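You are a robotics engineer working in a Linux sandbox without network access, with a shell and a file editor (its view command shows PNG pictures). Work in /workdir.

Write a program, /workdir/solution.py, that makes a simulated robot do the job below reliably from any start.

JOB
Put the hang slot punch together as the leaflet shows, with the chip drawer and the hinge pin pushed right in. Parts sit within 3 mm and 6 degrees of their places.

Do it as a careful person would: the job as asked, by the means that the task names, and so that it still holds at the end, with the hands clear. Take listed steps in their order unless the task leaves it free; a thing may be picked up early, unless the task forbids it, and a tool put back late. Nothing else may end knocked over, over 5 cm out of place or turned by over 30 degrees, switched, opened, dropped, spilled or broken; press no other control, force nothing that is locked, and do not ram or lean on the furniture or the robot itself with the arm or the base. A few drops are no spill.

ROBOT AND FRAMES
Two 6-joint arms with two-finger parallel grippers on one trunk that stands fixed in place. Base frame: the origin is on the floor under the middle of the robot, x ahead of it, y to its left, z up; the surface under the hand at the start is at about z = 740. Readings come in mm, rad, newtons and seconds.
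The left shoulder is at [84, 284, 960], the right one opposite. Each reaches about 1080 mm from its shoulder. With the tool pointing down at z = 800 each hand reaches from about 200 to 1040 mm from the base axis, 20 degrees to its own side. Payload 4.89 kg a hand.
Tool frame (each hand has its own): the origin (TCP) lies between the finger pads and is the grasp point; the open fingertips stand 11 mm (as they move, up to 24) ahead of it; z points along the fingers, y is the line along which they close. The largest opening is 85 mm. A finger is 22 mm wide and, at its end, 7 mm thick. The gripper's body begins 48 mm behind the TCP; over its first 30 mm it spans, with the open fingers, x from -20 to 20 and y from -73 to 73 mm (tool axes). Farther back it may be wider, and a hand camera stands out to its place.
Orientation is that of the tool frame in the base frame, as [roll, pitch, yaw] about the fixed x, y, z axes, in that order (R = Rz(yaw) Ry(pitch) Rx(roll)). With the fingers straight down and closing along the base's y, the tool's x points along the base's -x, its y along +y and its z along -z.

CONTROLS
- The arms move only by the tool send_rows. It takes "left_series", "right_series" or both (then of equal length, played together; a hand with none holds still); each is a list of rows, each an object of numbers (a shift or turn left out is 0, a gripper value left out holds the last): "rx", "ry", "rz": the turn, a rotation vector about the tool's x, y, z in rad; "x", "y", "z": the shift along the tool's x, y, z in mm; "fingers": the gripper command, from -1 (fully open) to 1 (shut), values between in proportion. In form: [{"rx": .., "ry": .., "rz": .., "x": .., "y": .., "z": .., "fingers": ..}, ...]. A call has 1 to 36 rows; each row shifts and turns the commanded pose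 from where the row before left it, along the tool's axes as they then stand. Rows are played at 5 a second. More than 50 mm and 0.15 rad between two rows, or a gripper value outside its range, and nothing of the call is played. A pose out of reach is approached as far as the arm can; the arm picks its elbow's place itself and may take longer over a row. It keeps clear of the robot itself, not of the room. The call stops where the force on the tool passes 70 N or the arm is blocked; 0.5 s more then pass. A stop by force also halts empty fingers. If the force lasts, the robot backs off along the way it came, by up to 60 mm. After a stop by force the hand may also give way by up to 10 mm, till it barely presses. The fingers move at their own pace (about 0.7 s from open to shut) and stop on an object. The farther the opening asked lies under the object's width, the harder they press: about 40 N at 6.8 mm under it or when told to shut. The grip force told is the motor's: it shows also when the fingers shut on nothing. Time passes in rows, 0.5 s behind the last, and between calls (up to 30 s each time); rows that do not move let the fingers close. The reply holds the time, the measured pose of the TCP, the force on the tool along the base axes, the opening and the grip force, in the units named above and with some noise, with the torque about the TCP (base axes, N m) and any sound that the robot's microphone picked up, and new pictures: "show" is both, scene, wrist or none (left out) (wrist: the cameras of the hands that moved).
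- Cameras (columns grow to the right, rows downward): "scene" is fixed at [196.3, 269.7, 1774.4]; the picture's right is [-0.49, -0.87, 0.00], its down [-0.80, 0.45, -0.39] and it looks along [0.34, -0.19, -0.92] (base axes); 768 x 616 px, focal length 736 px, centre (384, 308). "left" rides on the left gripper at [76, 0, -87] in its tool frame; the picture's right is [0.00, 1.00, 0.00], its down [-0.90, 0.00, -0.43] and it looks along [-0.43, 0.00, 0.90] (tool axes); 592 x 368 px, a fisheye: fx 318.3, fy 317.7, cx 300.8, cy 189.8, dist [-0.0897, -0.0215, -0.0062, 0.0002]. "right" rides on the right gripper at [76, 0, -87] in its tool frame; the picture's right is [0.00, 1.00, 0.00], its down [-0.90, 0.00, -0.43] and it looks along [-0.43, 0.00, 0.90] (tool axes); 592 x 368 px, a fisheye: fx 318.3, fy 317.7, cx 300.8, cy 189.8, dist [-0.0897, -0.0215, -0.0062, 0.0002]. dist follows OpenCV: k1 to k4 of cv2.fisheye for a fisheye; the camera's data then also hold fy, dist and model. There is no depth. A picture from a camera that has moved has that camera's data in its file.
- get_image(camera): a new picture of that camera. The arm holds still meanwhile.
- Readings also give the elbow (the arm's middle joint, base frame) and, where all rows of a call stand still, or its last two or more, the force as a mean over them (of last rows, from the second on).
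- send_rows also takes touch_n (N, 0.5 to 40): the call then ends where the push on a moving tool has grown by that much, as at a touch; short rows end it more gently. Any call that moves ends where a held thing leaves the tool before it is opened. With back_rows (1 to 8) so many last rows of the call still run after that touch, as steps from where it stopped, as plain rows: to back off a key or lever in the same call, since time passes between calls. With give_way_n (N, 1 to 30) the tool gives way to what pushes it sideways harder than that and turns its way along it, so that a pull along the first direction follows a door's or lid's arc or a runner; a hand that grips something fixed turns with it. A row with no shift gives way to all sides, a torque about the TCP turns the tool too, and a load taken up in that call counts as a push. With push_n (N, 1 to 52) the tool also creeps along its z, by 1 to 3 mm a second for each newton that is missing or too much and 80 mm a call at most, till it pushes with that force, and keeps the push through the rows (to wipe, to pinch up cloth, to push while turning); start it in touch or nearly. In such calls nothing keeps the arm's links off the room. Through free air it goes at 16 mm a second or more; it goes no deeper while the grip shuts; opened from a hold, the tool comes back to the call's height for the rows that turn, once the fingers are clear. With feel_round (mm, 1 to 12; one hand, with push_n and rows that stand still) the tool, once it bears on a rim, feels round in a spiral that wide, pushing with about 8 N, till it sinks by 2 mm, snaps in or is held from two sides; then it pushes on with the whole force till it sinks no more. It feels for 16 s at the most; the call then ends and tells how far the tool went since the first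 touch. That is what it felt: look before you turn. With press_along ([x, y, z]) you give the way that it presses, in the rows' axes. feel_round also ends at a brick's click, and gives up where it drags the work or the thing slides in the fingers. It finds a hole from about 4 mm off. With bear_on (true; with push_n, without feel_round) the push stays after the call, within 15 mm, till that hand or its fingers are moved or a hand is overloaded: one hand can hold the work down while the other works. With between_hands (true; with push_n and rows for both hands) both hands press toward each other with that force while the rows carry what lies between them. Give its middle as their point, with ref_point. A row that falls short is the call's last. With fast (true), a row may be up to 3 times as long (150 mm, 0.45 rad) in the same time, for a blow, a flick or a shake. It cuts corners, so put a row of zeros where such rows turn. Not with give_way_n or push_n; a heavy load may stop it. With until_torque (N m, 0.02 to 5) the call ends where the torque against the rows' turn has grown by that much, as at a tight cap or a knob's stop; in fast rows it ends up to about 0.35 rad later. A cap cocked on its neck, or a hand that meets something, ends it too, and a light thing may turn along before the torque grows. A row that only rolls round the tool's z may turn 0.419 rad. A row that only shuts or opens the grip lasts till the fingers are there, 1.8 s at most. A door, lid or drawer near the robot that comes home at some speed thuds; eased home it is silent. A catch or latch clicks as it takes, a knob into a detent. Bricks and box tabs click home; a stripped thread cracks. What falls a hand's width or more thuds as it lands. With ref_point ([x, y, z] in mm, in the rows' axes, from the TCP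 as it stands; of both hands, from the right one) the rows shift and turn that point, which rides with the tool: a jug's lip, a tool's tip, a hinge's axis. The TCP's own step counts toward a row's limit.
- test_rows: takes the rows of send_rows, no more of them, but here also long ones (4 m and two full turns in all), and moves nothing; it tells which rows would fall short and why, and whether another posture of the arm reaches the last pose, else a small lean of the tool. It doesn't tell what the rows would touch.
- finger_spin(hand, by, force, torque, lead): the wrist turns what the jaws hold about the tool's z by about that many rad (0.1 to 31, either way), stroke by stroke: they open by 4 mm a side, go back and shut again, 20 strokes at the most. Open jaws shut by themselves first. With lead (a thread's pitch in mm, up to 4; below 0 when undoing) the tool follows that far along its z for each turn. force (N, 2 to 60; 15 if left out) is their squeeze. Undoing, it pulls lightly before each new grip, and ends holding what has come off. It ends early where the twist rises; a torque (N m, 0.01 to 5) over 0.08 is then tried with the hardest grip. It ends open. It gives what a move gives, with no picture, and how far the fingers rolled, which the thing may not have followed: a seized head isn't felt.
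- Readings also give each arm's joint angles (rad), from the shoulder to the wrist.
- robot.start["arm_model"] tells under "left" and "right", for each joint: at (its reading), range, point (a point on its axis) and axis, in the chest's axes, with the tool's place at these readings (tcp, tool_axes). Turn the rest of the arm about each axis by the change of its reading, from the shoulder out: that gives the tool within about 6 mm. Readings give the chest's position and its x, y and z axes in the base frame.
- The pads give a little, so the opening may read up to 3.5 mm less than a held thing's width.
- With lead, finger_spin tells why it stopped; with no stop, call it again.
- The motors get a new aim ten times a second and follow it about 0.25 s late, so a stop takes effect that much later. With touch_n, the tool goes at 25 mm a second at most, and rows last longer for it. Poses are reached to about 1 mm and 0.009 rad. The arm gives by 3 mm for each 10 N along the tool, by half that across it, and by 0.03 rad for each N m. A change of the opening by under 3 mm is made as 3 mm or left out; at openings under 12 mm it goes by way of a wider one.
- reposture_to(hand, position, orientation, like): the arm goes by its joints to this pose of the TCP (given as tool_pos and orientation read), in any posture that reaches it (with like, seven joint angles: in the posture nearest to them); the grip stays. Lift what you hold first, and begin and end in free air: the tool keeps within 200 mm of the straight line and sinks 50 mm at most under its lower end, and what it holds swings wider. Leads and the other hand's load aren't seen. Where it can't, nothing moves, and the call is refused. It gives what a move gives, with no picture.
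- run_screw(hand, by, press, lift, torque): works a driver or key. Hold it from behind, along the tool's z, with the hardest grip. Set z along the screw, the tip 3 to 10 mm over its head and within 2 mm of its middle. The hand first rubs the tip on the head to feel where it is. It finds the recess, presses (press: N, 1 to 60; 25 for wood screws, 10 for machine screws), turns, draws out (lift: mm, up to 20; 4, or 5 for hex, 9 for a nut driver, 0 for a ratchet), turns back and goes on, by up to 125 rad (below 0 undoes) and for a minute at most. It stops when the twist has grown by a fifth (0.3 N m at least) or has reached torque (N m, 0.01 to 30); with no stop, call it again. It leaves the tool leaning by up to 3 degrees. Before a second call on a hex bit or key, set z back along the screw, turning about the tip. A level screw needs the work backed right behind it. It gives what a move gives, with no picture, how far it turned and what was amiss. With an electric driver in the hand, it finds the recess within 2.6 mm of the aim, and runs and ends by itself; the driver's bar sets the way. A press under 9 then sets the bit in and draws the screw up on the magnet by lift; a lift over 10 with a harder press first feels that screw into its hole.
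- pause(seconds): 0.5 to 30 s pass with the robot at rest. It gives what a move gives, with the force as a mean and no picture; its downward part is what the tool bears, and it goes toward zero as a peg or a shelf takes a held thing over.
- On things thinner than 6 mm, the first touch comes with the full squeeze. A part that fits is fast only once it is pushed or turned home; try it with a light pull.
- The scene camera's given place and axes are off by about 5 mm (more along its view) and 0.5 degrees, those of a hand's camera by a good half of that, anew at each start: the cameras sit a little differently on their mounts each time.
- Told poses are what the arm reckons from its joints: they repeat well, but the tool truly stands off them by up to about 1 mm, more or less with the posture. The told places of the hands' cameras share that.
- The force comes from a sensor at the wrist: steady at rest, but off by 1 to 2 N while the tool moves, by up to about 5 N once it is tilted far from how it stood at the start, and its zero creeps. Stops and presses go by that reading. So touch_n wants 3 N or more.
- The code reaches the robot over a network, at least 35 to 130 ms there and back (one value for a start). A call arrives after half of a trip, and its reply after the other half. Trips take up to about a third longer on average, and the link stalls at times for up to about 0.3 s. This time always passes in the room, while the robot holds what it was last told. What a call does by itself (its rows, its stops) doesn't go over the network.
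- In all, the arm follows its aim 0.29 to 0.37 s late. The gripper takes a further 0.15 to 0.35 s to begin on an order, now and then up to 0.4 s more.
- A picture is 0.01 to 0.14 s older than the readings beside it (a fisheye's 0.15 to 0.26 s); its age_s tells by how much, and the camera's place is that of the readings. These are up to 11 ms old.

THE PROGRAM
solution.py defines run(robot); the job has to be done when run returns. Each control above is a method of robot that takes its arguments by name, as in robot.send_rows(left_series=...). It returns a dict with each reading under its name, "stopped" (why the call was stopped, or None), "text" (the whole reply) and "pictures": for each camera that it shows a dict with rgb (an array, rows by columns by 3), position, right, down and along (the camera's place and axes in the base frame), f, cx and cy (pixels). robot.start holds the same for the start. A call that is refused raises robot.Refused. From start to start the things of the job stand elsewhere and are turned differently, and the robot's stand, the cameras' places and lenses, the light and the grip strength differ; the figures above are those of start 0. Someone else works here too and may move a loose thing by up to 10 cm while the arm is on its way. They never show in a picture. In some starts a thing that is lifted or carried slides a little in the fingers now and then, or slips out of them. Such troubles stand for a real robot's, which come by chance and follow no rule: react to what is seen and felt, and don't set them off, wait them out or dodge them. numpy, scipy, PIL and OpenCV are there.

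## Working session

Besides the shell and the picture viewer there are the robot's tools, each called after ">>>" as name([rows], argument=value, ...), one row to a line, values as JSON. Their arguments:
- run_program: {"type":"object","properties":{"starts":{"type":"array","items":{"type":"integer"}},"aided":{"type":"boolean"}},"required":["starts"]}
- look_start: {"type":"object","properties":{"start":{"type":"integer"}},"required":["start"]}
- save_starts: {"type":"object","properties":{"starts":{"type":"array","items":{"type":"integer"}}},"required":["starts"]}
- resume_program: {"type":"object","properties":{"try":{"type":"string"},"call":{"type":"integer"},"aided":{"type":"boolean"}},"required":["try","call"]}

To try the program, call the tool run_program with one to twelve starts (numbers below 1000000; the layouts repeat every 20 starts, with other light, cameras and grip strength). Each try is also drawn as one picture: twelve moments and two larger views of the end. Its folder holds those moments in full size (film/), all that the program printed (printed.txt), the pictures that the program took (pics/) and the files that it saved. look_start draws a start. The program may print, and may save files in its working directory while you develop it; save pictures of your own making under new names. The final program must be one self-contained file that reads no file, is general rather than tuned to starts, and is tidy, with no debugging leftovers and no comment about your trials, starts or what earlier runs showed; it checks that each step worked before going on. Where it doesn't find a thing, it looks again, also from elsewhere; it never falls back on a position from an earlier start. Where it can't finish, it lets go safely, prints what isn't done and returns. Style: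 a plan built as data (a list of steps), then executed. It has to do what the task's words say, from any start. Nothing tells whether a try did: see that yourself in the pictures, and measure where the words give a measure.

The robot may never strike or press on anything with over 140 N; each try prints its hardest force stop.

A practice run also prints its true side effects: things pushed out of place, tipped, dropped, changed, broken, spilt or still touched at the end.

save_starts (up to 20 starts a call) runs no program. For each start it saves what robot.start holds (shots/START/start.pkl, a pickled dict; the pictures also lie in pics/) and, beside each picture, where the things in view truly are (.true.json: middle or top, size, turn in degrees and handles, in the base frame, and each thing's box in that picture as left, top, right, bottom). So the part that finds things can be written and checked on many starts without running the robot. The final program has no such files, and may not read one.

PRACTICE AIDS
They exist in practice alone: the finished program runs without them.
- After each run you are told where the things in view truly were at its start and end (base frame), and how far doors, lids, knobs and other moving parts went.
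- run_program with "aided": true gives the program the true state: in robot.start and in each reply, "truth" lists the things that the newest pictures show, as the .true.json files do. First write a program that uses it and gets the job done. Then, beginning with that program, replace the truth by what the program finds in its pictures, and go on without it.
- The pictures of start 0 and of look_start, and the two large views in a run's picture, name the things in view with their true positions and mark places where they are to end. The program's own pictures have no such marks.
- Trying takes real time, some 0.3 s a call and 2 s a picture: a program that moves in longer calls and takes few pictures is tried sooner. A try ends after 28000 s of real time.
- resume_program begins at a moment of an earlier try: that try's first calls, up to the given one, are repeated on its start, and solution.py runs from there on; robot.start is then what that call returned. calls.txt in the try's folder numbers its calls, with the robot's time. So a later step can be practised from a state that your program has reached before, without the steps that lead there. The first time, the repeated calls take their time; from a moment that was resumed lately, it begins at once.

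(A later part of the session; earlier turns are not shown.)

```bash
cd /workdir && ls && wc -l src/* dev/*
```

```text
dev
pics
runs
shots
solution.py
src
src_old1
src_old2
start0
tmp
    90 src/p1_geometry.py
   260 src/p2_shapes.py
   330 src/p3_vision.py
   166 src/p4_arm.py
   125 src/p5_parts.py
   119 src/p6_bench.py
   243 src/p7_search.py
   408 src/p8_skills.py
    79 src/p9_plan.py
    38 dev/aided.py
    71 dev/base0.py
    34 dev/bench.py
    10 dev/build.py
    73 dev/bundle.py
    12 dev/calls.py
    23 dev/collect.py
     7 dev/crop.py
    34 dev/data.py
   106 dev/fit0.py
    51 dev/geom.py
    14 dev/gridcal.py
    74 dev/hook.py
    10 dev/m1.py
    11 dev/m2.py
    25 dev/m3.py
     8 dev/m4.py
    10 dev/m5.py
    22 dev/m6.py
    13 dev/mont.py
    25 dev/orth.py
   113 dev/shapes0.py
    48 dev/show.py
  1820 dev/sol.py
  4472 total
```

```bash
cd /workdir && cat src/p1_geometry.py src/p2_shapes.py
```

```text
"""Assembles the hang slot punch in the leaflet's order.

Every part has an edge model. Colour says roughly where a part lies, and fitting its edges in the
hand cameras' pictures says exactly where. A held part is measured against the body just before it
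goes in, goes in under a force guard, and is looked at again once the fingers have let go.
Lengths are in mm, angles in degrees unless a name says otherwise, poses are 4x4 matrices.
"""
import itertools
import math
from contextlib import suppress
from dataclasses import dataclass, replace
from functools import cached_property, lru_cache

import cv2
import numpy as np
from scipy.spatial import ConvexHull
from scipy.spatial.transform import Rotation

# ---------------------------------------------------------------------------------- geometry

X, Y, Z = np.eye(3)
norm = np.linalg.norm


def cross(a, b):
    return a[..., (1, 2, 0)] * b[..., (2, 0, 1)] - a[..., (2, 0, 1)] * b[..., (1, 2, 0)]


def pose(R=None, p=(0, 0, 0)):
    T = np.eye(4)
    if R is not None:
        T[:3, :3] = R
    T[:3, 3] = p
    return T


def shift(p):
    return pose(None, p)


def turn(axis, degrees):
    return pose(cv2.Rodrigues(np.asarray(axis, float) * math.radians(degrees))[0])


def inv(T):
    return pose(T[:3, :3].T, -T[:3, :3].T @ T[:3, 3])


def apply(T, points):
    return np.asarray(points, float) @ T[:3, :3].T + T[:3, 3]


def from_twist(v):
    return pose(cv2.Rodrigues(np.array(v[3:], float))[0], v[:3])


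def to_twist(T):
    return np.r_[T[:3, 3], Rotation.from_matrix(T[:3, :3]).as_rotvec()]


def apart(A, B, arm):
    """How far two poses are apart, a turn counting as the way it moves a point at `arm`."""
    return norm(to_twist(inv(A) @ B) * (1, 1, 1, arm, arm, arm))


def angle(a, b):
    return math.degrees(math.atan2(norm(cross(a, b)), np.dot(a, b)))


def swing(a, b):
    """The least turn that takes direction a to direction b."""
    axis = cross(a, b)
    if norm(axis) < 1e-9:
        axis = cross(a, np.array([0.36, 0.48, 0.8]))
    return turn(axis / norm(axis), angle(a, b))


def heading(T):
    return math.degrees(math.atan2(T[1, 0], T[0, 0]))


def placed(R, point, at):
    """The pose with the turn of R that brings its own `point` to `at`."""
    return pose(R[:3, :3], np.asarray(at, float) - R[:3, :3] @ np.asarray(point, float))


class Trouble(Exception):
    """A step did not work out; it may be tried again."""


# ------------------------------------------------------------------------------------ shapes

class Shape:
    """Sample points on a thing's edges, and the convex solids that it is made of."""

    def __init__(self, gap=2.0):
        self.gap, self.samples, self.solids = gap, [], []

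    def line(self, a, b, r0=0.0, r1=None):
        """A straight edge; with radii, the two outlines of a round rod along it."""
        a, b = np.array(a, float), np.array(b, float)
        n = max(1, round(norm(b - a) / self.gap))
        for s in (np.arange(n) + 0.5) / n:
            r = r0 if r1 is None else r0 + s * (r1 - r0)
            self.samples += [np.r_[a + s * (b - a), (b - a) / norm(b - a), k] for k in {r, -r}]

    def path(self, points, closed=True):
        for a, b in zip(points, list(points[1:]) + ([points[0]] if closed else [])):
            self.line(a, b)

    def arc(self, centre, u, v, r, start=0, end=360, n=14):
        for a in np.radians(start + (end - start) * (np.arange(n) + 0.5) / n):
            c, s = math.cos(a), math.sin(a)
            self.samples.append(np.r_[centre + r * (c * u + s * v), c * v - s * u, 0])

    def solid(self, points):
        self.solids.append(np.array(points, float))

    def block(self, xs, ys, zs):
        self.solid(list(itertools.product(xs, ys, zs)))

    def drum(self, a, b, u, v, r):
        self.solid([c + r * (math.cos(t) * u + math.sin(t) * v) for c in (a, b) for t in np.arange(10) * math.pi / 5])

    def prism(self, outline, ys):
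        """The edges of an (x, z) outline drawn out along y."""
        for y in ys:
            self.path([(x, y, z) for x, z in outline])
        for x, z in outline:
            self.line((x, ys[0], z), (x, ys[1], z))

    def box(self, xs, ys, zs):
        self.prism([(xs[0], zs[0]), (xs[1], zs[0]), (xs[1], zs[1]), (xs[0], zs[1])], ys)
        self.block(xs, ys, zs)

    def done(self):
        samples = np.array(self.samples).reshape(-1, 7)
        self.points, self.tangents, self.radii = samples[:, :3], samples[:, 3:6], samples[:, 6]
        planes = [np.unique(np.round(ConvexHull(s).equations, 4), axis=0) for s in self.solids]
        self.planes = np.float32([np.resize(p, (max(map(len, planes)), 4)) for p in planes])
        self.corners = np.vstack(self.solids)
        self.centre = (self.corners.min(0) + self.corners.max(0)) / 2
        self.radius = norm(self.corners - self.centre, axis=1).max()
        return self

    def outline(self, T, eye):
        """The edge samples that face the eye when the shape is at pose T: points and tangents in the world."""
        eye = apply(inv(T), eye)
        side = cross(self.tangents, self.points - eye)
        across = norm(side, axis=1) + 1e-9
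        points = self.points + side * (self.radii / across)[:, None]
        keep = ~self.hides(points, eye) & (across > 0.24 * norm(self.points - eye, axis=1))
        return apply(T, points[keep]), self.tangents[keep] @ T[:3, :3].T

    def heights(self, points):
        """For each solid, each of its faces and each point: how far the point is outside the face."""
        return self.planes @ np.vstack([np.transpose(points), np.ones(len(points))], dtype=np.float32)

    def hides(self, points, eye, shrink=0.25):
        """Which points have a solid between them and the eye."""
        start, end = self.heights(points) + shrink, self.heights([eye]) + shrink
        drop = start - end
        crossing = start / np.where(drop == 0, 1e-9, drop)
        enter, leave = np.where(drop >= 0, crossing, 0).max(1), np.where(drop < 0, crossing, 1).min(1)
        return ((np.maximum(enter, 0) < np.minimum(leave, 1)) & (end.max(1) > 0)).any(0)

    def distances(self, points):
        """At least how far each point is from the solids; below 0 inside."""
        return self.heights(points).max(1).min(0)


POST_X, POST_Y, POST_TOP = 3.0, 17.0, 57.0
BODY_SIDE = 38.0


def body_shape():
    """Origin under the middle of the base; the tower is at +x, the drawer's tunnel at -y."""
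    s, top, side = Shape(), 19.6, BODY_SIDE
    s.line((-59, -28.7, top), (-59, 28.7, top))
    s.line((33.2, -side, top), (33.2, side, top))
    s.path([(-26, -15.7, top), (-9.1, -15.7, top), (-9.1, 15.7, top), (-26, 15.7, top)])
    s.path([(-39.3, -side, 15.4), (-0.9, -side, 15.4), (-0.9, -side, 1.5)], closed=False)
    s.line((-39.3, -side, 1.5), (-39.3, -side, 15.4))
    s.solid([(x, k * y, z) for x, y in ((-59, 28.7), (-56.3, 35.3), (-49.7, side), (59, side))
             for k in (-1, 1) for z in (0, top)])
    for x, z in ((33.2, 52.5), (36.3, 52.5), (53.6, 52.5), (59, 52.5)):
        s.line((x, -28.8, z), (x, 28.8, z))
    for xs, z in (((33.2, 59), 50), ((33.2, 36.3), 52.5), ((53.6, 59), 52.5)):
        s.block(xs, (-28.8, 28.8), (top, z))
    cheek = [(33.2, top), (33.2, 64.6), (34.7, 68.2), (38.3, 69.7), (53.9, 69.7), (57.5, 68.2), (59, 64.6), (59, top)]
    for k in (-1, 1):
        s.line((-49.7, k * side, top), (33.2, k * side, top))
        s.arc((-49.7, k * 28.7, top), -X, k * Y, 9.3, 0, 90, 6)
        for y, foot in ((k * 28.8, 52.5), (k * side, top)):
            s.path([(x, y, max(z, foot)) for x, z in cheek], closed=False)
            s.arc((45, y, 60), X, Z, 3.35)
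        s.solid([(x, k * y, z) for x, z in cheek for y in (28.8, side)])
        foot = np.array([POST_X, k * POST_Y, 0])
        s.line(foot + top * Z, foot + 50 * Z, 2.5)
        s.drum(foot + top * Z, foot + POST_TOP * Z, X, Y, 2.4)
    return s.done()


def plate_shape(front, height, step=None):
    """Die plate or guide block. Origin on the underside between the two post holes."""
    s, ys = Shape(), (-28.55, 28.55)
    if step:
        s.prism([(front, step), (-14, step), (-14, 0), (14, 0), (14, height), (front, height)], ys)
        s.block((front, 14), ys, (step, height))
        s.block((-14, 14), ys, (0, height))
    else:
        s.box((front, 14), ys, (0, height))
    for z, out in ((height, 0.02), (step or 0, -0.02)):
        s.line((-26, -10.8, z + out), (-26, 10.8, z + out))
        s.arc((-20.3, 0, z + out), X, Y, 5.2, -70, 70, 6)
        for k in (-1, 1):
            s.arc((-23, k * 10.8, z + out), X, k * Y, 3.0, 0, 180, 6)
            s.line((-20, k * 6, z + out), (-20, k * 10.8, z + out))
            s.arc((0, k * POST_Y, height if out > 0 else 0), X, Y, 2.55)
    return s.done()


def head_shape():
    """Origin on the plate's underside between the two post holes; the punch hangs at -x."""
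    s, top, tip = Shape(), 7.8, -23.4
    s.box((-28.2, 20.3), (-28.6, 28.6), (0, top))
    for z in (top, top + 3.5):
        s.arc((-0.8, 0, z), X, Y, 6.8, n=20)
    s.drum((-0.8, 0, top), (-0.8, 0, top + 3.5), X, Y, 6.8)
    for k in (-1, 1):
        for z in (0, top):
            s.arc((0, k * POST_Y, z), X, Y, 2.7)
        s.line((-22.9, k * 10.9, 0), (-22.9, k * 10.9, tip), 2.85)
        s.arc((-22.9, k * 10.9, tip), X, k * Y, 2.85, 0, 180, 6)
    s.line((-25.7, -10.9, tip), (-25.7, 10.9, tip))
    s.solid([(-22.9 + 2.85 * math.cos(a), k * (10.9 + 2.85 * math.sin(a)), z)
             for a in np.arange(5) * math.pi / 4 for k in (-1, 1) for z in (0, tip)])
    return s.done()


def drawer_shape():
    """Origin under the middle of the nose; the handle is at -y."""
    s, rim = Shape(), 11.8
    s.box((-18.5, 18.5), (-67.8, 0), (0.6, rim))
    s.path([(-15.6, -64.9, rim), (15.6, -64.9, rim), (15.6, -2.9, rim), (-15.6, -2.9, rim)])
    s.gap = 1.0
    s.box((-10.9, 10.9), (-83.2, -68.1), (1.0, 16.4))
    return s.done()


def spring_shape():
    """Origin under the middle; the axis is z."""
    s = Shape(gap=1.0)
    s.line(0.8 * Z, 14.8 * Z, 5.8)
    for z in (0.3, 15.3):
        s.arc(z * Z, X, Y, 5.8, n=28)
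        s.arc(z * Z, X, Y, 4.0, n=20)
    s.drum(0.2 * Z, 15.4 * Z, X, Y, 5.8)
    return s.done()


def lever_shape():
    """Origin in the middle of the bore; the lever reaches out to -x."""
    s, ys = Shape(), (-27.7, 27.7)
    back = [(7.6, 8.8), (6.3, 11.8), (3.3, 13.1), (-46.7, 14.8), (-99.1, 11.5), (-99.1, 3)]
    for y in ys:
        s.path([(x, y, z) for x, z in back + [(-7.8, 3), (-7.8, -9.6), (7.6, -9.6)]])
        s.arc((0, y, 0), X, Z, 3.25)
    for x, z in ((-99.1, 11.5), (-99.1, 3), (-7.8, -9.6), (7.6, -9.6)):
        s.line((x, ys[0], z), (x, ys[1], z))
    s.line((3.3, ys[0], 8.8), (3.3, ys[1], 8.8), 4.3)
    s.solid([(x, y, z) for x, z in back + [(7.6, 3)] for y in ys])
    s.block((-7.8, 7.6), ys, (-9.6, 4))
    return s.done()


def pin_shape():
    """Origin in the knob's inner face; the tip is at +y."""
    s = Shape(gap=1.5)
    s.line(0 * Y, 68 * Y, 2.3)
    s.line(68 * Y, 76 * Y, 2.3, 1.6)
    s.arc(76 * Y, X, Z, 1.6, n=8)
    s.line(-14 * Y, 0 * Y, 6.65)
    for y in (-14, 0):
        s.arc(y * Y, X, Z, 6.65, n=24)
    s.drum(-14 * Y, 0 * Y, X, Z, 6.65)
    s.drum(0 * Y, 68 * Y, X, Z, 2.3)
    s.drum(0 * Y, 76 * Y, X, Z, 1.6)
    return s.done()


MAT_HALF, MAT_THICKNESS = np.array([170.0, 400.0]), 6.0


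def mat_shape():
    """The mat with its wooden rests. Origin in the middle of its top."""
    s = Shape(gap=3.0)
    for xs, ys, top in (((-2.3, 60), (-199.5, -159.5), 14.7), ((-71, -45), (263, 307), 24.7),
                        ((-109, -65), (150, 190), 7.7), ((7, 45), (150, 190), 5.8)):
        for x in xs:
            s.box((x - 3, x + 3), ys, (0, top))
    for y in (-274, -318.7):
        s.box((-89, -71), (y - 4, y + 4), (0, 12))
    s.gap = 8.0
    s.path([(*(MAT_HALF * k), 0) for k in ((1, 1), (1, -1), (-1, -1), (-1, 1))])
    return s.done()


def room_shape():
    """Keep-out zones in the mat's frame: mat, table, the wall on the left, and the leaflet behind the mat."""
    s = Shape()
    s.block((-MAT_HALF[0], MAT_HALF[0]), (-MAT_HALF[1], MAT_HALF[1]), (-20, 0))
    s.block((-400, 600), (-900, 900), (-200, -MAT_THICKNESS))
    s.block((-900, 900), (612, 900), (-200, 1500))
    s.solid([(x, y, z) for x, z in ((190, -6), (275, 270), (500, 270), (500, -6)) for y in (-330, 330)])
    return s.done()


CAMERA_IN_TOOL = pose(np.array([[0, 1, 0], [-0.9023, 0, -0.4311], [-0.4311, 0, 0.9023]]).T, (76, 0, -87))
FINGER_HALF_WIDTH = 11.0
FINGER_PROFILE = ((0, 7.0, 11), (18, 8.5, 11), (36, 15, 11), (46, 24, 14), (60, 31, 20))


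def fingertip(opening):
    """How far the fingertips stand ahead of the TCP."""
    return math.sqrt(57.2 ** 2 - (opening / 2 - 5.5) ** 2) - 33.0


@lru_cache(None)
def gripper_shape(opening):
    """Fingers, body, camera and wrist in the tool frame; `skin` holds points on their surface."""
    s, tip, skin = Shape(), fingertip(opening), []
    ups, thicks, halves = zip(*FINGER_PROFILE)
    for k in (-1, 1):
        for pair in zip(FINGER_PROFILE, FINGER_PROFILE[1:]):
            s.solid([(x, k * (opening / 2 + y), tip - up) for up, thick, half in pair
                     for x in (-half, half) for y in (0, thick)])
        for up in (0, 4, 8, 13, 18, 24, 30, 36, 46, 60):
            thick, half = np.interp(up, ups, thicks), np.interp(up, ups, halves)
            skin += [(x, k * (opening / 2 + y), tip - up) for x in np.linspace(-half, half, 6)
                     for y in (0, thick / 2, thick)]
    span = 45 + opening / 3
    for xs, ys, zs in (((-20, 20), (-span, span), (-78, -48)), ((-38, 38), (-42, 42), (-150, -78)),
                       ((62, 104), (-22, 22), (-118, -76)), ((-58, 58), (-58, 58), (-290, -150))):
        s.block(xs, ys, zs)
        skin += itertools.product(*(np.linspace(*ends, 4) for ends in (xs, ys, zs)))
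    s.skin = np.array(skin)
    return s.done()
```

```bash
cd /workdir && cat src/p3_vision.py
```

```text
# ------------------------------------------------------------------------------------ vision

class Frame:
    """A pose under an optional parent. A fit may adjust it within `slack` (3 mm, 3 rad values)."""

    def __init__(self, T, slack=None, parent=None, shape=None):
        self.T, self.prior, self.slack, self.parent, self.shape = T, T, slack, parent, shape

    @property
    def world(self):
        return self.parent.world @ self.T if self.parent else self.T

    @property
    def centre(self):
        return apply(self.world, self.shape.centre)

    def chain(self):
        return [self] + (self.parent.chain() if self.parent else [])

    def distances(self, points):
        return self.shape.distances(apply(inv(self.world), points))


ARM_SLACK = (0.5, 0.5, 0.5, 0.0015, 0.0015, 0.0015)


class View:
    """One picture with its camera. `mount` corrects the told camera pose, `shake` the arm's."""

    def __init__(self, picture, mount, grippers=()):
        axes = np.array([picture['right'], picture['down'], picture['along']], float).T
        self.told = pose(Rotation.from_matrix(axes).as_matrix(), picture['position'])
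        self.mount, self.shake, self.grippers = mount, Frame(np.eye(4), ARM_SLACK), list(grippers)
        self.focal = np.array([picture['f'], picture.get('fy', picture['f'])])
        self.middle, self.bend = np.array([picture['cx'], picture['cy']]), picture.get('dist')
        self.rgb = np.ascontiguousarray(picture['rgb'], np.uint8)
        self.size = np.array(self.rgb.shape[1::-1])
        self.soft = blur(np.sqrt(self.rgb.astype(np.float32) * 255), 0.6)
        centre = self.soft[60:-60, 120:-120]
        self.grain = max(1.2, float(np.median(norm(centre[:, 2:] - centre[:, :-2], axis=2))) / 2)

    @property
    def world(self):
        return self.told @ self.mount.T @ self.shake.T

    def project(self, points):
        back = inv(self.world)
        x, y, z = np.tensordot(back[:3, :3], points, (1, -1)) + back[:3, 3].reshape((3,) + (1,) * (np.ndim(points) - 1))
        if self.bend is None:
            scale = 1 / np.maximum(z, 1e-3)
        else:
            r = np.sqrt(x * x + y * y) + 1e-9
            theta = np.minimum(np.arctan2(r, z), 1.3)
            (k1, k2, k3, k4), t = self.bend, theta * theta
            scale = theta / r * (1 + t * (k1 + t * (k2 + t * (k3 + t * k4))))
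        return np.stack([x * scale * self.focal[0] + self.middle[0], y * scale * self.focal[1] + self.middle[1]], -1)

    def inside(self, pixels, field=0.9):
        u, v = pixels[..., 0], pixels[..., 1]
        ok = (u > 4) & (v > 4) & (u < self.size[0] - 5) & (v < self.size[1] - 5)
        return ok & ((u - self.middle[0]) ** 2 + (v - self.middle[1]) ** 2 < (field * self.focal[0]) ** 2)

    def sample(self, image, pixels):
        pixels = pixels.astype(np.float32)
        return cv2.remap(image, pixels[..., 0], pixels[..., 1], cv2.INTER_CUBIC, borderMode=cv2.BORDER_REPLICATE)

    @cached_property
    def field(self):
        return edge_field(self.soft, self.grain)

    def match(self, points, ahead):
        """How well the picture's edges run from each point toward the point just ahead of it."""
        pixels = self.project(points)
        dx, dy = np.moveaxis(self.project(ahead) - pixels, -1, 0)
        cos, sin = np.moveaxis(self.sample(self.field, pixels), -1, 0)
        return self.inside(pixels) * (cos * (dy * dy - dx * dx) - 2 * sin * dx * dy) / (dx * dx + dy * dy + 1e-12)

    def visible(self, shape, T, blockers=()):
        """The edge samples of a shape at pose T that this camera sees: points and tangents in the world."""
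        eye = self.world[:3, 3]
        points, tangents = shape.outline(T, eye)
        rays, keep = (points - eye) / norm(points - eye, axis=1)[:, None], self.inside(self.project(points))
        for other in blockers:
            back = inv(other.world)
            if norm(cross(other.centre - eye, rays), axis=1).min(initial=np.inf) < other.shape.radius:
                keep[keep] = ~other.shape.hides(apply(back, points[keep]), apply(back, eye),
                                                -1.0 if other in self.grippers else 0.25)
        return points[keep], tangents[keep]

    def silhouette(self, things):
        mask, eye = np.zeros(self.rgb.shape[:2], np.uint8), self.world
        for corners in (apply(thing.world, solid) for thing in things for solid in thing.shape.solids):
            if (apply(inv(eye), corners)[:, 2] > 20).all():
                cv2.fillConvexPoly(mask, cv2.convexHull(np.int32(np.round(self.project(corners)))), 1)
        return mask

    def covered(self, things=()):
        """A mask of the pixels that show the grippers or these things."""
        return cv2.dilate(self.silhouette([*things, *self.grippers]), np.ones((5, 5), np.uint8))

    @cached_property
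    def detail(self):
        grey = np.log(self.soft + 8).mean(2)
        return abs(blur(grey, 0.7) - blur(grey, 3))

    def glitter(self, thing):
        """How much fine contrast there is where the thing should be; plain ground and shadows have little."""
        return cv2.mean(self.detail, cv2.erode(self.silhouette([thing]), np.ones((2, 2), np.uint8)))[0]

    def shows(self, point):
        pixel = self.project(point)
        return self.inside(pixel) and not self.covered()[int(pixel[1]), int(pixel[0])]

    def novelty(self, things):
        """For each pixel, how much an edge there counts: not at all on the grippers, little on these things' edges."""
        weights = np.ones(self.rgb.shape[:2], np.float32)
        for thing in things:
            points, tangents = self.visible(thing.shape, thing.world, [t for t in things if t is not thing])
            ends = np.stack([points + k * thing.shape.gap * tangents for k in (-0.6, 0.6)], 1)
            cv2.polylines(weights, np.int32(np.round(self.project(ends))), False, 0.35, 4)
        return weights * (1 - self.covered())

    def edges(self, points, tangents, reach):
        """Looks across each sample for an edge: its normal, distance (px) and weight."""
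        pixels = self.project(points)
        along = self.project(points + 0.1 * tangents) - pixels
        along /= norm(along, axis=1)[:, None]
        normals = along[:, ::-1] * (-1, 1)
        steps = np.arange(-reach - 1.5, reach + 1.6, 0.5)
        across = pixels[:, None] + steps[:, None] * normals[:, None]
        profile = sum(self.sample(self.soft, across + k * along[:, None]) for k in (-1, 0, 1)) / 3
        slope, steps = norm(profile[:, 4:] - profile[:, :-4], axis=2) / 2, steps[3:-3]
        before, here, after = slope[:, :-2], slope[:, 1:-1], slope[:, 2:]
        peak = (here >= before) & (here > after) & (here > 1.5 * self.grain)
        best = np.arange(len(points)), (peak * np.sqrt(here) * np.exp(-1.4 * (steps / reach) ** 2)).argmax(1)
        a, b, c = before[best], here[best], after[best]
        offset = steps[best[1]] + 0.25 * (a - c) / np.minimum(a - 2 * b + c, -1e-6)
        return normals, offset * peak[best], np.minimum(b / (4 * self.grain + 4), 1) * peak[best]


ROUGH, FINE = (9, 7, 5, 4, 3, 2, 2), (4, 3, 2, 2)     # how far (px) each round of a fit looks for an edge
FEWEST = 25                                             # edge samples; seeing fewer counts against a fit


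def free_frames(things, views):
    frames = [f for t in things for f in t.chain()] + [f for v in views for f in (v.mount, v.shake)]
    return [f for f in dict.fromkeys(frames) if f.slack is not None]


def fit(things, views, reaches=ROUGH, blockers=()):
    """Adjusts every frame with slack till the things' edges lie on the pictures' edges.

    Leaves in each thing's `score` the share of its visible edges that were found in place,
    and in `scores` that share view by view."""
    free = {f: 6 * i for i, f in enumerate(free_frames(things, views))}
    firmness = np.concatenate([np.array(f.slack, float) ** -2 for f in free])
    for reach in reaches:
        H = np.diag(firmness)
        pull = -firmness * np.concatenate([to_twist(inv(f.prior) @ f.T) for f in free])
        for thing in things:
            found, seen = np.zeros((2, len(views)))
            for k, view in enumerate(views):
                others = [t for t in dict.fromkeys((*things, *blockers, *view.grippers)) if t is not thing]
                points, tangents = view.visible(thing.shape, thing.world, others)
                if not len(points):
                    continue
                normals, offsets, weights = view.edges(points, tangents, reach)
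                found[k], seen[k] = weights @ np.exp(-offsets ** 2), len(points)
                pixels = view.project(points + 0.01 * np.array([0 * X, X, Y, Z])[:, None])
                gain = ((pixels[1:] - pixels[0]) * normals).sum(2).T / 0.01
                links = [(f, f.world, 1) for f in thing.chain()]
                links += [(view.mount, view.told @ view.mount.T, -1), (view.shake, view.world, -1)]
                J = np.zeros((len(points), len(pull)))
                for frame, T, sign in links:
                    if frame in free:
                        g = sign * gain @ T[:3, :3]
                        J[:, free[frame]:free[frame] + 6] = np.c_[g, cross(apply(inv(T), points), g)]
                weights = weights / (1 + (offsets / max(0.6, reach / 3)) ** 2) ** 2
                H += J.T @ (J * weights[:, None])
                pull += J.T @ (weights * offsets)
            thing.score, thing.scores = found.sum() / max(seen.sum(), FEWEST), found / np.maximum(seen, FEWEST)
        step = np.linalg.solve(H, pull)
        for frame, i in free.items():
            frame.T = frame.T @ from_twist(step[i:i + 6])
    return things[0].score


def best_fit(thing, frame, starts, views, reaches, blockers=()):
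    """Fits the thing from several start poses of `frame`, and keeps the best."""
    frames, results = free_frames([thing], views), []
    fresh = [f.T for f in frames]
    for start in starts:
        for f, T in zip(frames, fresh):
            f.T = T
        frame.T = frame.prior = start
        results.append((fit([thing], views, reaches, blockers), thing.scores, start, [f.T for f in frames]))
    thing.score, thing.scores, frame.prior, poses = max(results, key=lambda r: r[0])
    for f, T in zip(frames, poses):
        f.T = T
    return thing.score


def refit(thing, frame, spans, views, blockers=(), keep=3):
    """Fits a thing that may have moved: first searches `frame` over `spans` (3 mm, 3 rad values) for good starts."""
    frame.T = frame.prior
    before, spans, random = frame.world, np.array(spans, float), np.random.default_rng(0)
    samples = []
    for view in views:
        others = [b for b in (*blockers, *view.grippers) if b is not thing]
        points, tangents = view.visible(thing.shape, thing.world, others)
        if len(points):
            every = 1 + len(points) // 110
            samples.append((view, [apply(inv(before), p[::every]) for p in (points, points + 0.1 * tangents)]))
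    twists = random.uniform(-1, 1, (1200, 6)) * spans
    for jitter in (0.2, 0.1, 0.05, 0):
        turns, total = Rotation.from_rotvec(twists[:, 3:]).as_matrix().transpose(0, 2, 1), np.zeros(len(twists))
        for view, pair in samples:
            total += view.match(*(apply(before, p @ turns + twists[:, None, :3]) for p in pair)).sum(1)
        elite = twists[np.argsort(-total)[:50]]
        twists = np.repeat(elite, 10, 0) + random.normal(0, jitter, (500, 6)) * spans
    starts, lever = [np.zeros(6)], np.r_[1, 1, 1, [thing.shape.radius] * 3]
    for twist in elite:
        if len(starts) <= keep and all(norm((twist - other) * lever) > 2.5 for other in starts):
            starts.append(twist)
    return best_fit(thing, frame, [frame.prior @ from_twist(twist) for twist in starts], views, (5,) + FINE, blockers)


def lattice(centre, half, cell):
    """A level grid of points round `centre`; rows run along y, columns along x."""
    xs, ys = (np.arange(-int(h / cell), int(h / cell) + 1) * cell for h in half)
    return centre + np.stack([*np.meshgrid(xs, ys), np.zeros((len(ys), len(xs)))], -1)


def edge_field(image, grain):
    """An image's edges, as the cosine and sine of twice the direction across them."""
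    image = cv2.medianBlur(image, 3)
    gx, gy = (cv2.Sobel(image, cv2.CV_32F, *d) / 8 for d in ((1, 0), (0, 1)))
    field = np.stack([(gx * gx - gy * gy).sum(2), 2 * (gx * gy).sum(2)], -1)
    field /= ((gx * gx + gy * gy).sum(2) + (3 * grain + 2) ** 2)[..., None]
    return blur(field, 1.5)


@dataclass(eq=False)
class Guess:
    score: float
    T: np.ndarray
    unusual: bool = False


def propose(shape, stances, views, novelties, spot, spread):
    """Poses within `spread` of a spot on the ground, each with how well its outline matches the views."""
    cell = float(np.clip(shape.radius / 28, 0.7, 2.0))
    n, centre, windows, guesses = int(spread / cell), spot + 12 * Z, [], []
    grid = lattice(centre, [1.3 * shape.radius + spread + 12] * 2, cell)
    for view, novelty in zip(views, novelties):
        pixels = view.project(grid)
        field = edge_field(view.sample(view.soft, pixels), view.grain)
        field *= (view.inside(pixels) * view.sample(novelty, pixels))[..., None]
        windows.append(np.lib.stride_tricks.sliding_window_view(field, (2 * n + 1,) * 2, (0, 1)))
    for stance in stances:
        for yaw in stance.yaws:
            T = placed(turn(Z, yaw) @ stance.pose, shape.centre, centre)
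            T[2, 3] += spot[2] - apply(T, shape.corners)[:, 2].min()
            total, count = 0, 0
            for view, window in zip(views, windows):
                eye = view.world[:3, 3]
                points, tangents = shape.outline(T, eye)
                a, b = ((eye + (p - eye) * ((centre[2] - eye[2]) / (p[:, 2:] - eye[2])))[::2, :2]
                        for p in (points, points + tangents))
                twice = 2 * np.arctan2(*(b - a).T[::-1])
                i, j = np.clip(np.round((a - grid[0, 0, :2]) / cell).astype(int) - n, 0, len(window) - 1).T
                total = total - np.tensordot(np.c_[np.cos(twice), np.sin(twice)].astype(np.float32), window[j, i], 2)
                count += len(a)
            j, i = np.unravel_index(total.argmax(), total.shape)
            guesses.append(Guess(total.max() / count, shift(((i - n) * cell, (j - n) * cell, 0)) @ T, stance.unusual))
    return guesses


def best_guesses(guesses, keep):
    """The best guesses that differ clearly from one another."""
    best = []
    for guess in sorted(guesses, key=lambda g: -g.score):
        if len(best) < keep and all(apart(other.T, guess.T, 30) > 13 for other in best):
            best.append(guess)
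    return best


def blur(image, sigma):
    return cv2.GaussianBlur(image, (0, 0), sigma)


class Chart:
    """One view laid out on a grid over the table. For each point: whether it is `seen`, how `odd` it is against
    the even colour of its zone, how `busy` it is, and its `tint` (red and blue over green) against the first zone."""

    def __init__(self, view, grid, zones, things):
        pixels = view.project(grid)
        self.seen = view.inside(pixels, 0.8) & (view.sample(view.covered(things), pixels) == 0)
        self.seen &= (self.seen & zones[0]).sum() > 200
        sharp = np.log(view.sample(view.soft, pixels).clip(0) + 8)
        image, rest, grounds = cv2.medianBlur(sharp, 3), np.zeros_like(sharp), []
        for zone in (self.seen & zone for zone in zones):
            if zone.sum() > 200:
                grounds.append(np.median(image[zone], 0))
                shade, even = image - grounds[-1], 0
                for sigma, tolerance in ((25, 0.34), (12, 0.17), (8, 0.1)):
                    plain = (zone & (norm(shade - even, axis=2) < tolerance)).astype(np.float32)
                    even = blur(shade * plain[..., None], sigma) / (blur(plain, sigma)[..., None] + 1e-3)
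                rest[zone] = (shade - even)[zone]
        grey, image = rest.mean(2), image - (grounds[0] if grounds else 0)
        self.odd = np.clip(np.hypot(grey / 0.08, norm(rest - grey[..., None], axis=2) / 0.035) - 0.6, 0, 1)
        self.busy = np.clip(blur((sharp - blur(sharp, 1.2)).mean(2) ** 2, 1.2) ** 0.5 / 0.04 - 0.5, 0, 1)
        self.tint = image[..., ::2] - image[..., 1:2]


def blobness(image, sigma):
    """How much each place is a round blob of about this size, rather than a strip or an edge."""
    xx, yy, xy = (cv2.Sobel(blur(image, sigma), cv2.CV_32F, *d) / 4 for d in ((2, 0), (0, 2), (1, 1)))
    return -sigma ** 2 * ((xx + yy) / 2 + np.hypot((xx - yy) / 2, xy))


def peaks(image, count, least, spacing):
    """The rows and columns of an image's highest places, at least `spacing` apart."""
    image, found = image.astype(np.float32), []
    while len(found) < count and image.max() > least:
        found.append(np.unravel_index(image.argmax(), image.shape))
        cv2.circle(image, (int(found[-1][1]), int(found[-1][0])), round(spacing), -1e9, -1)
    return found
```

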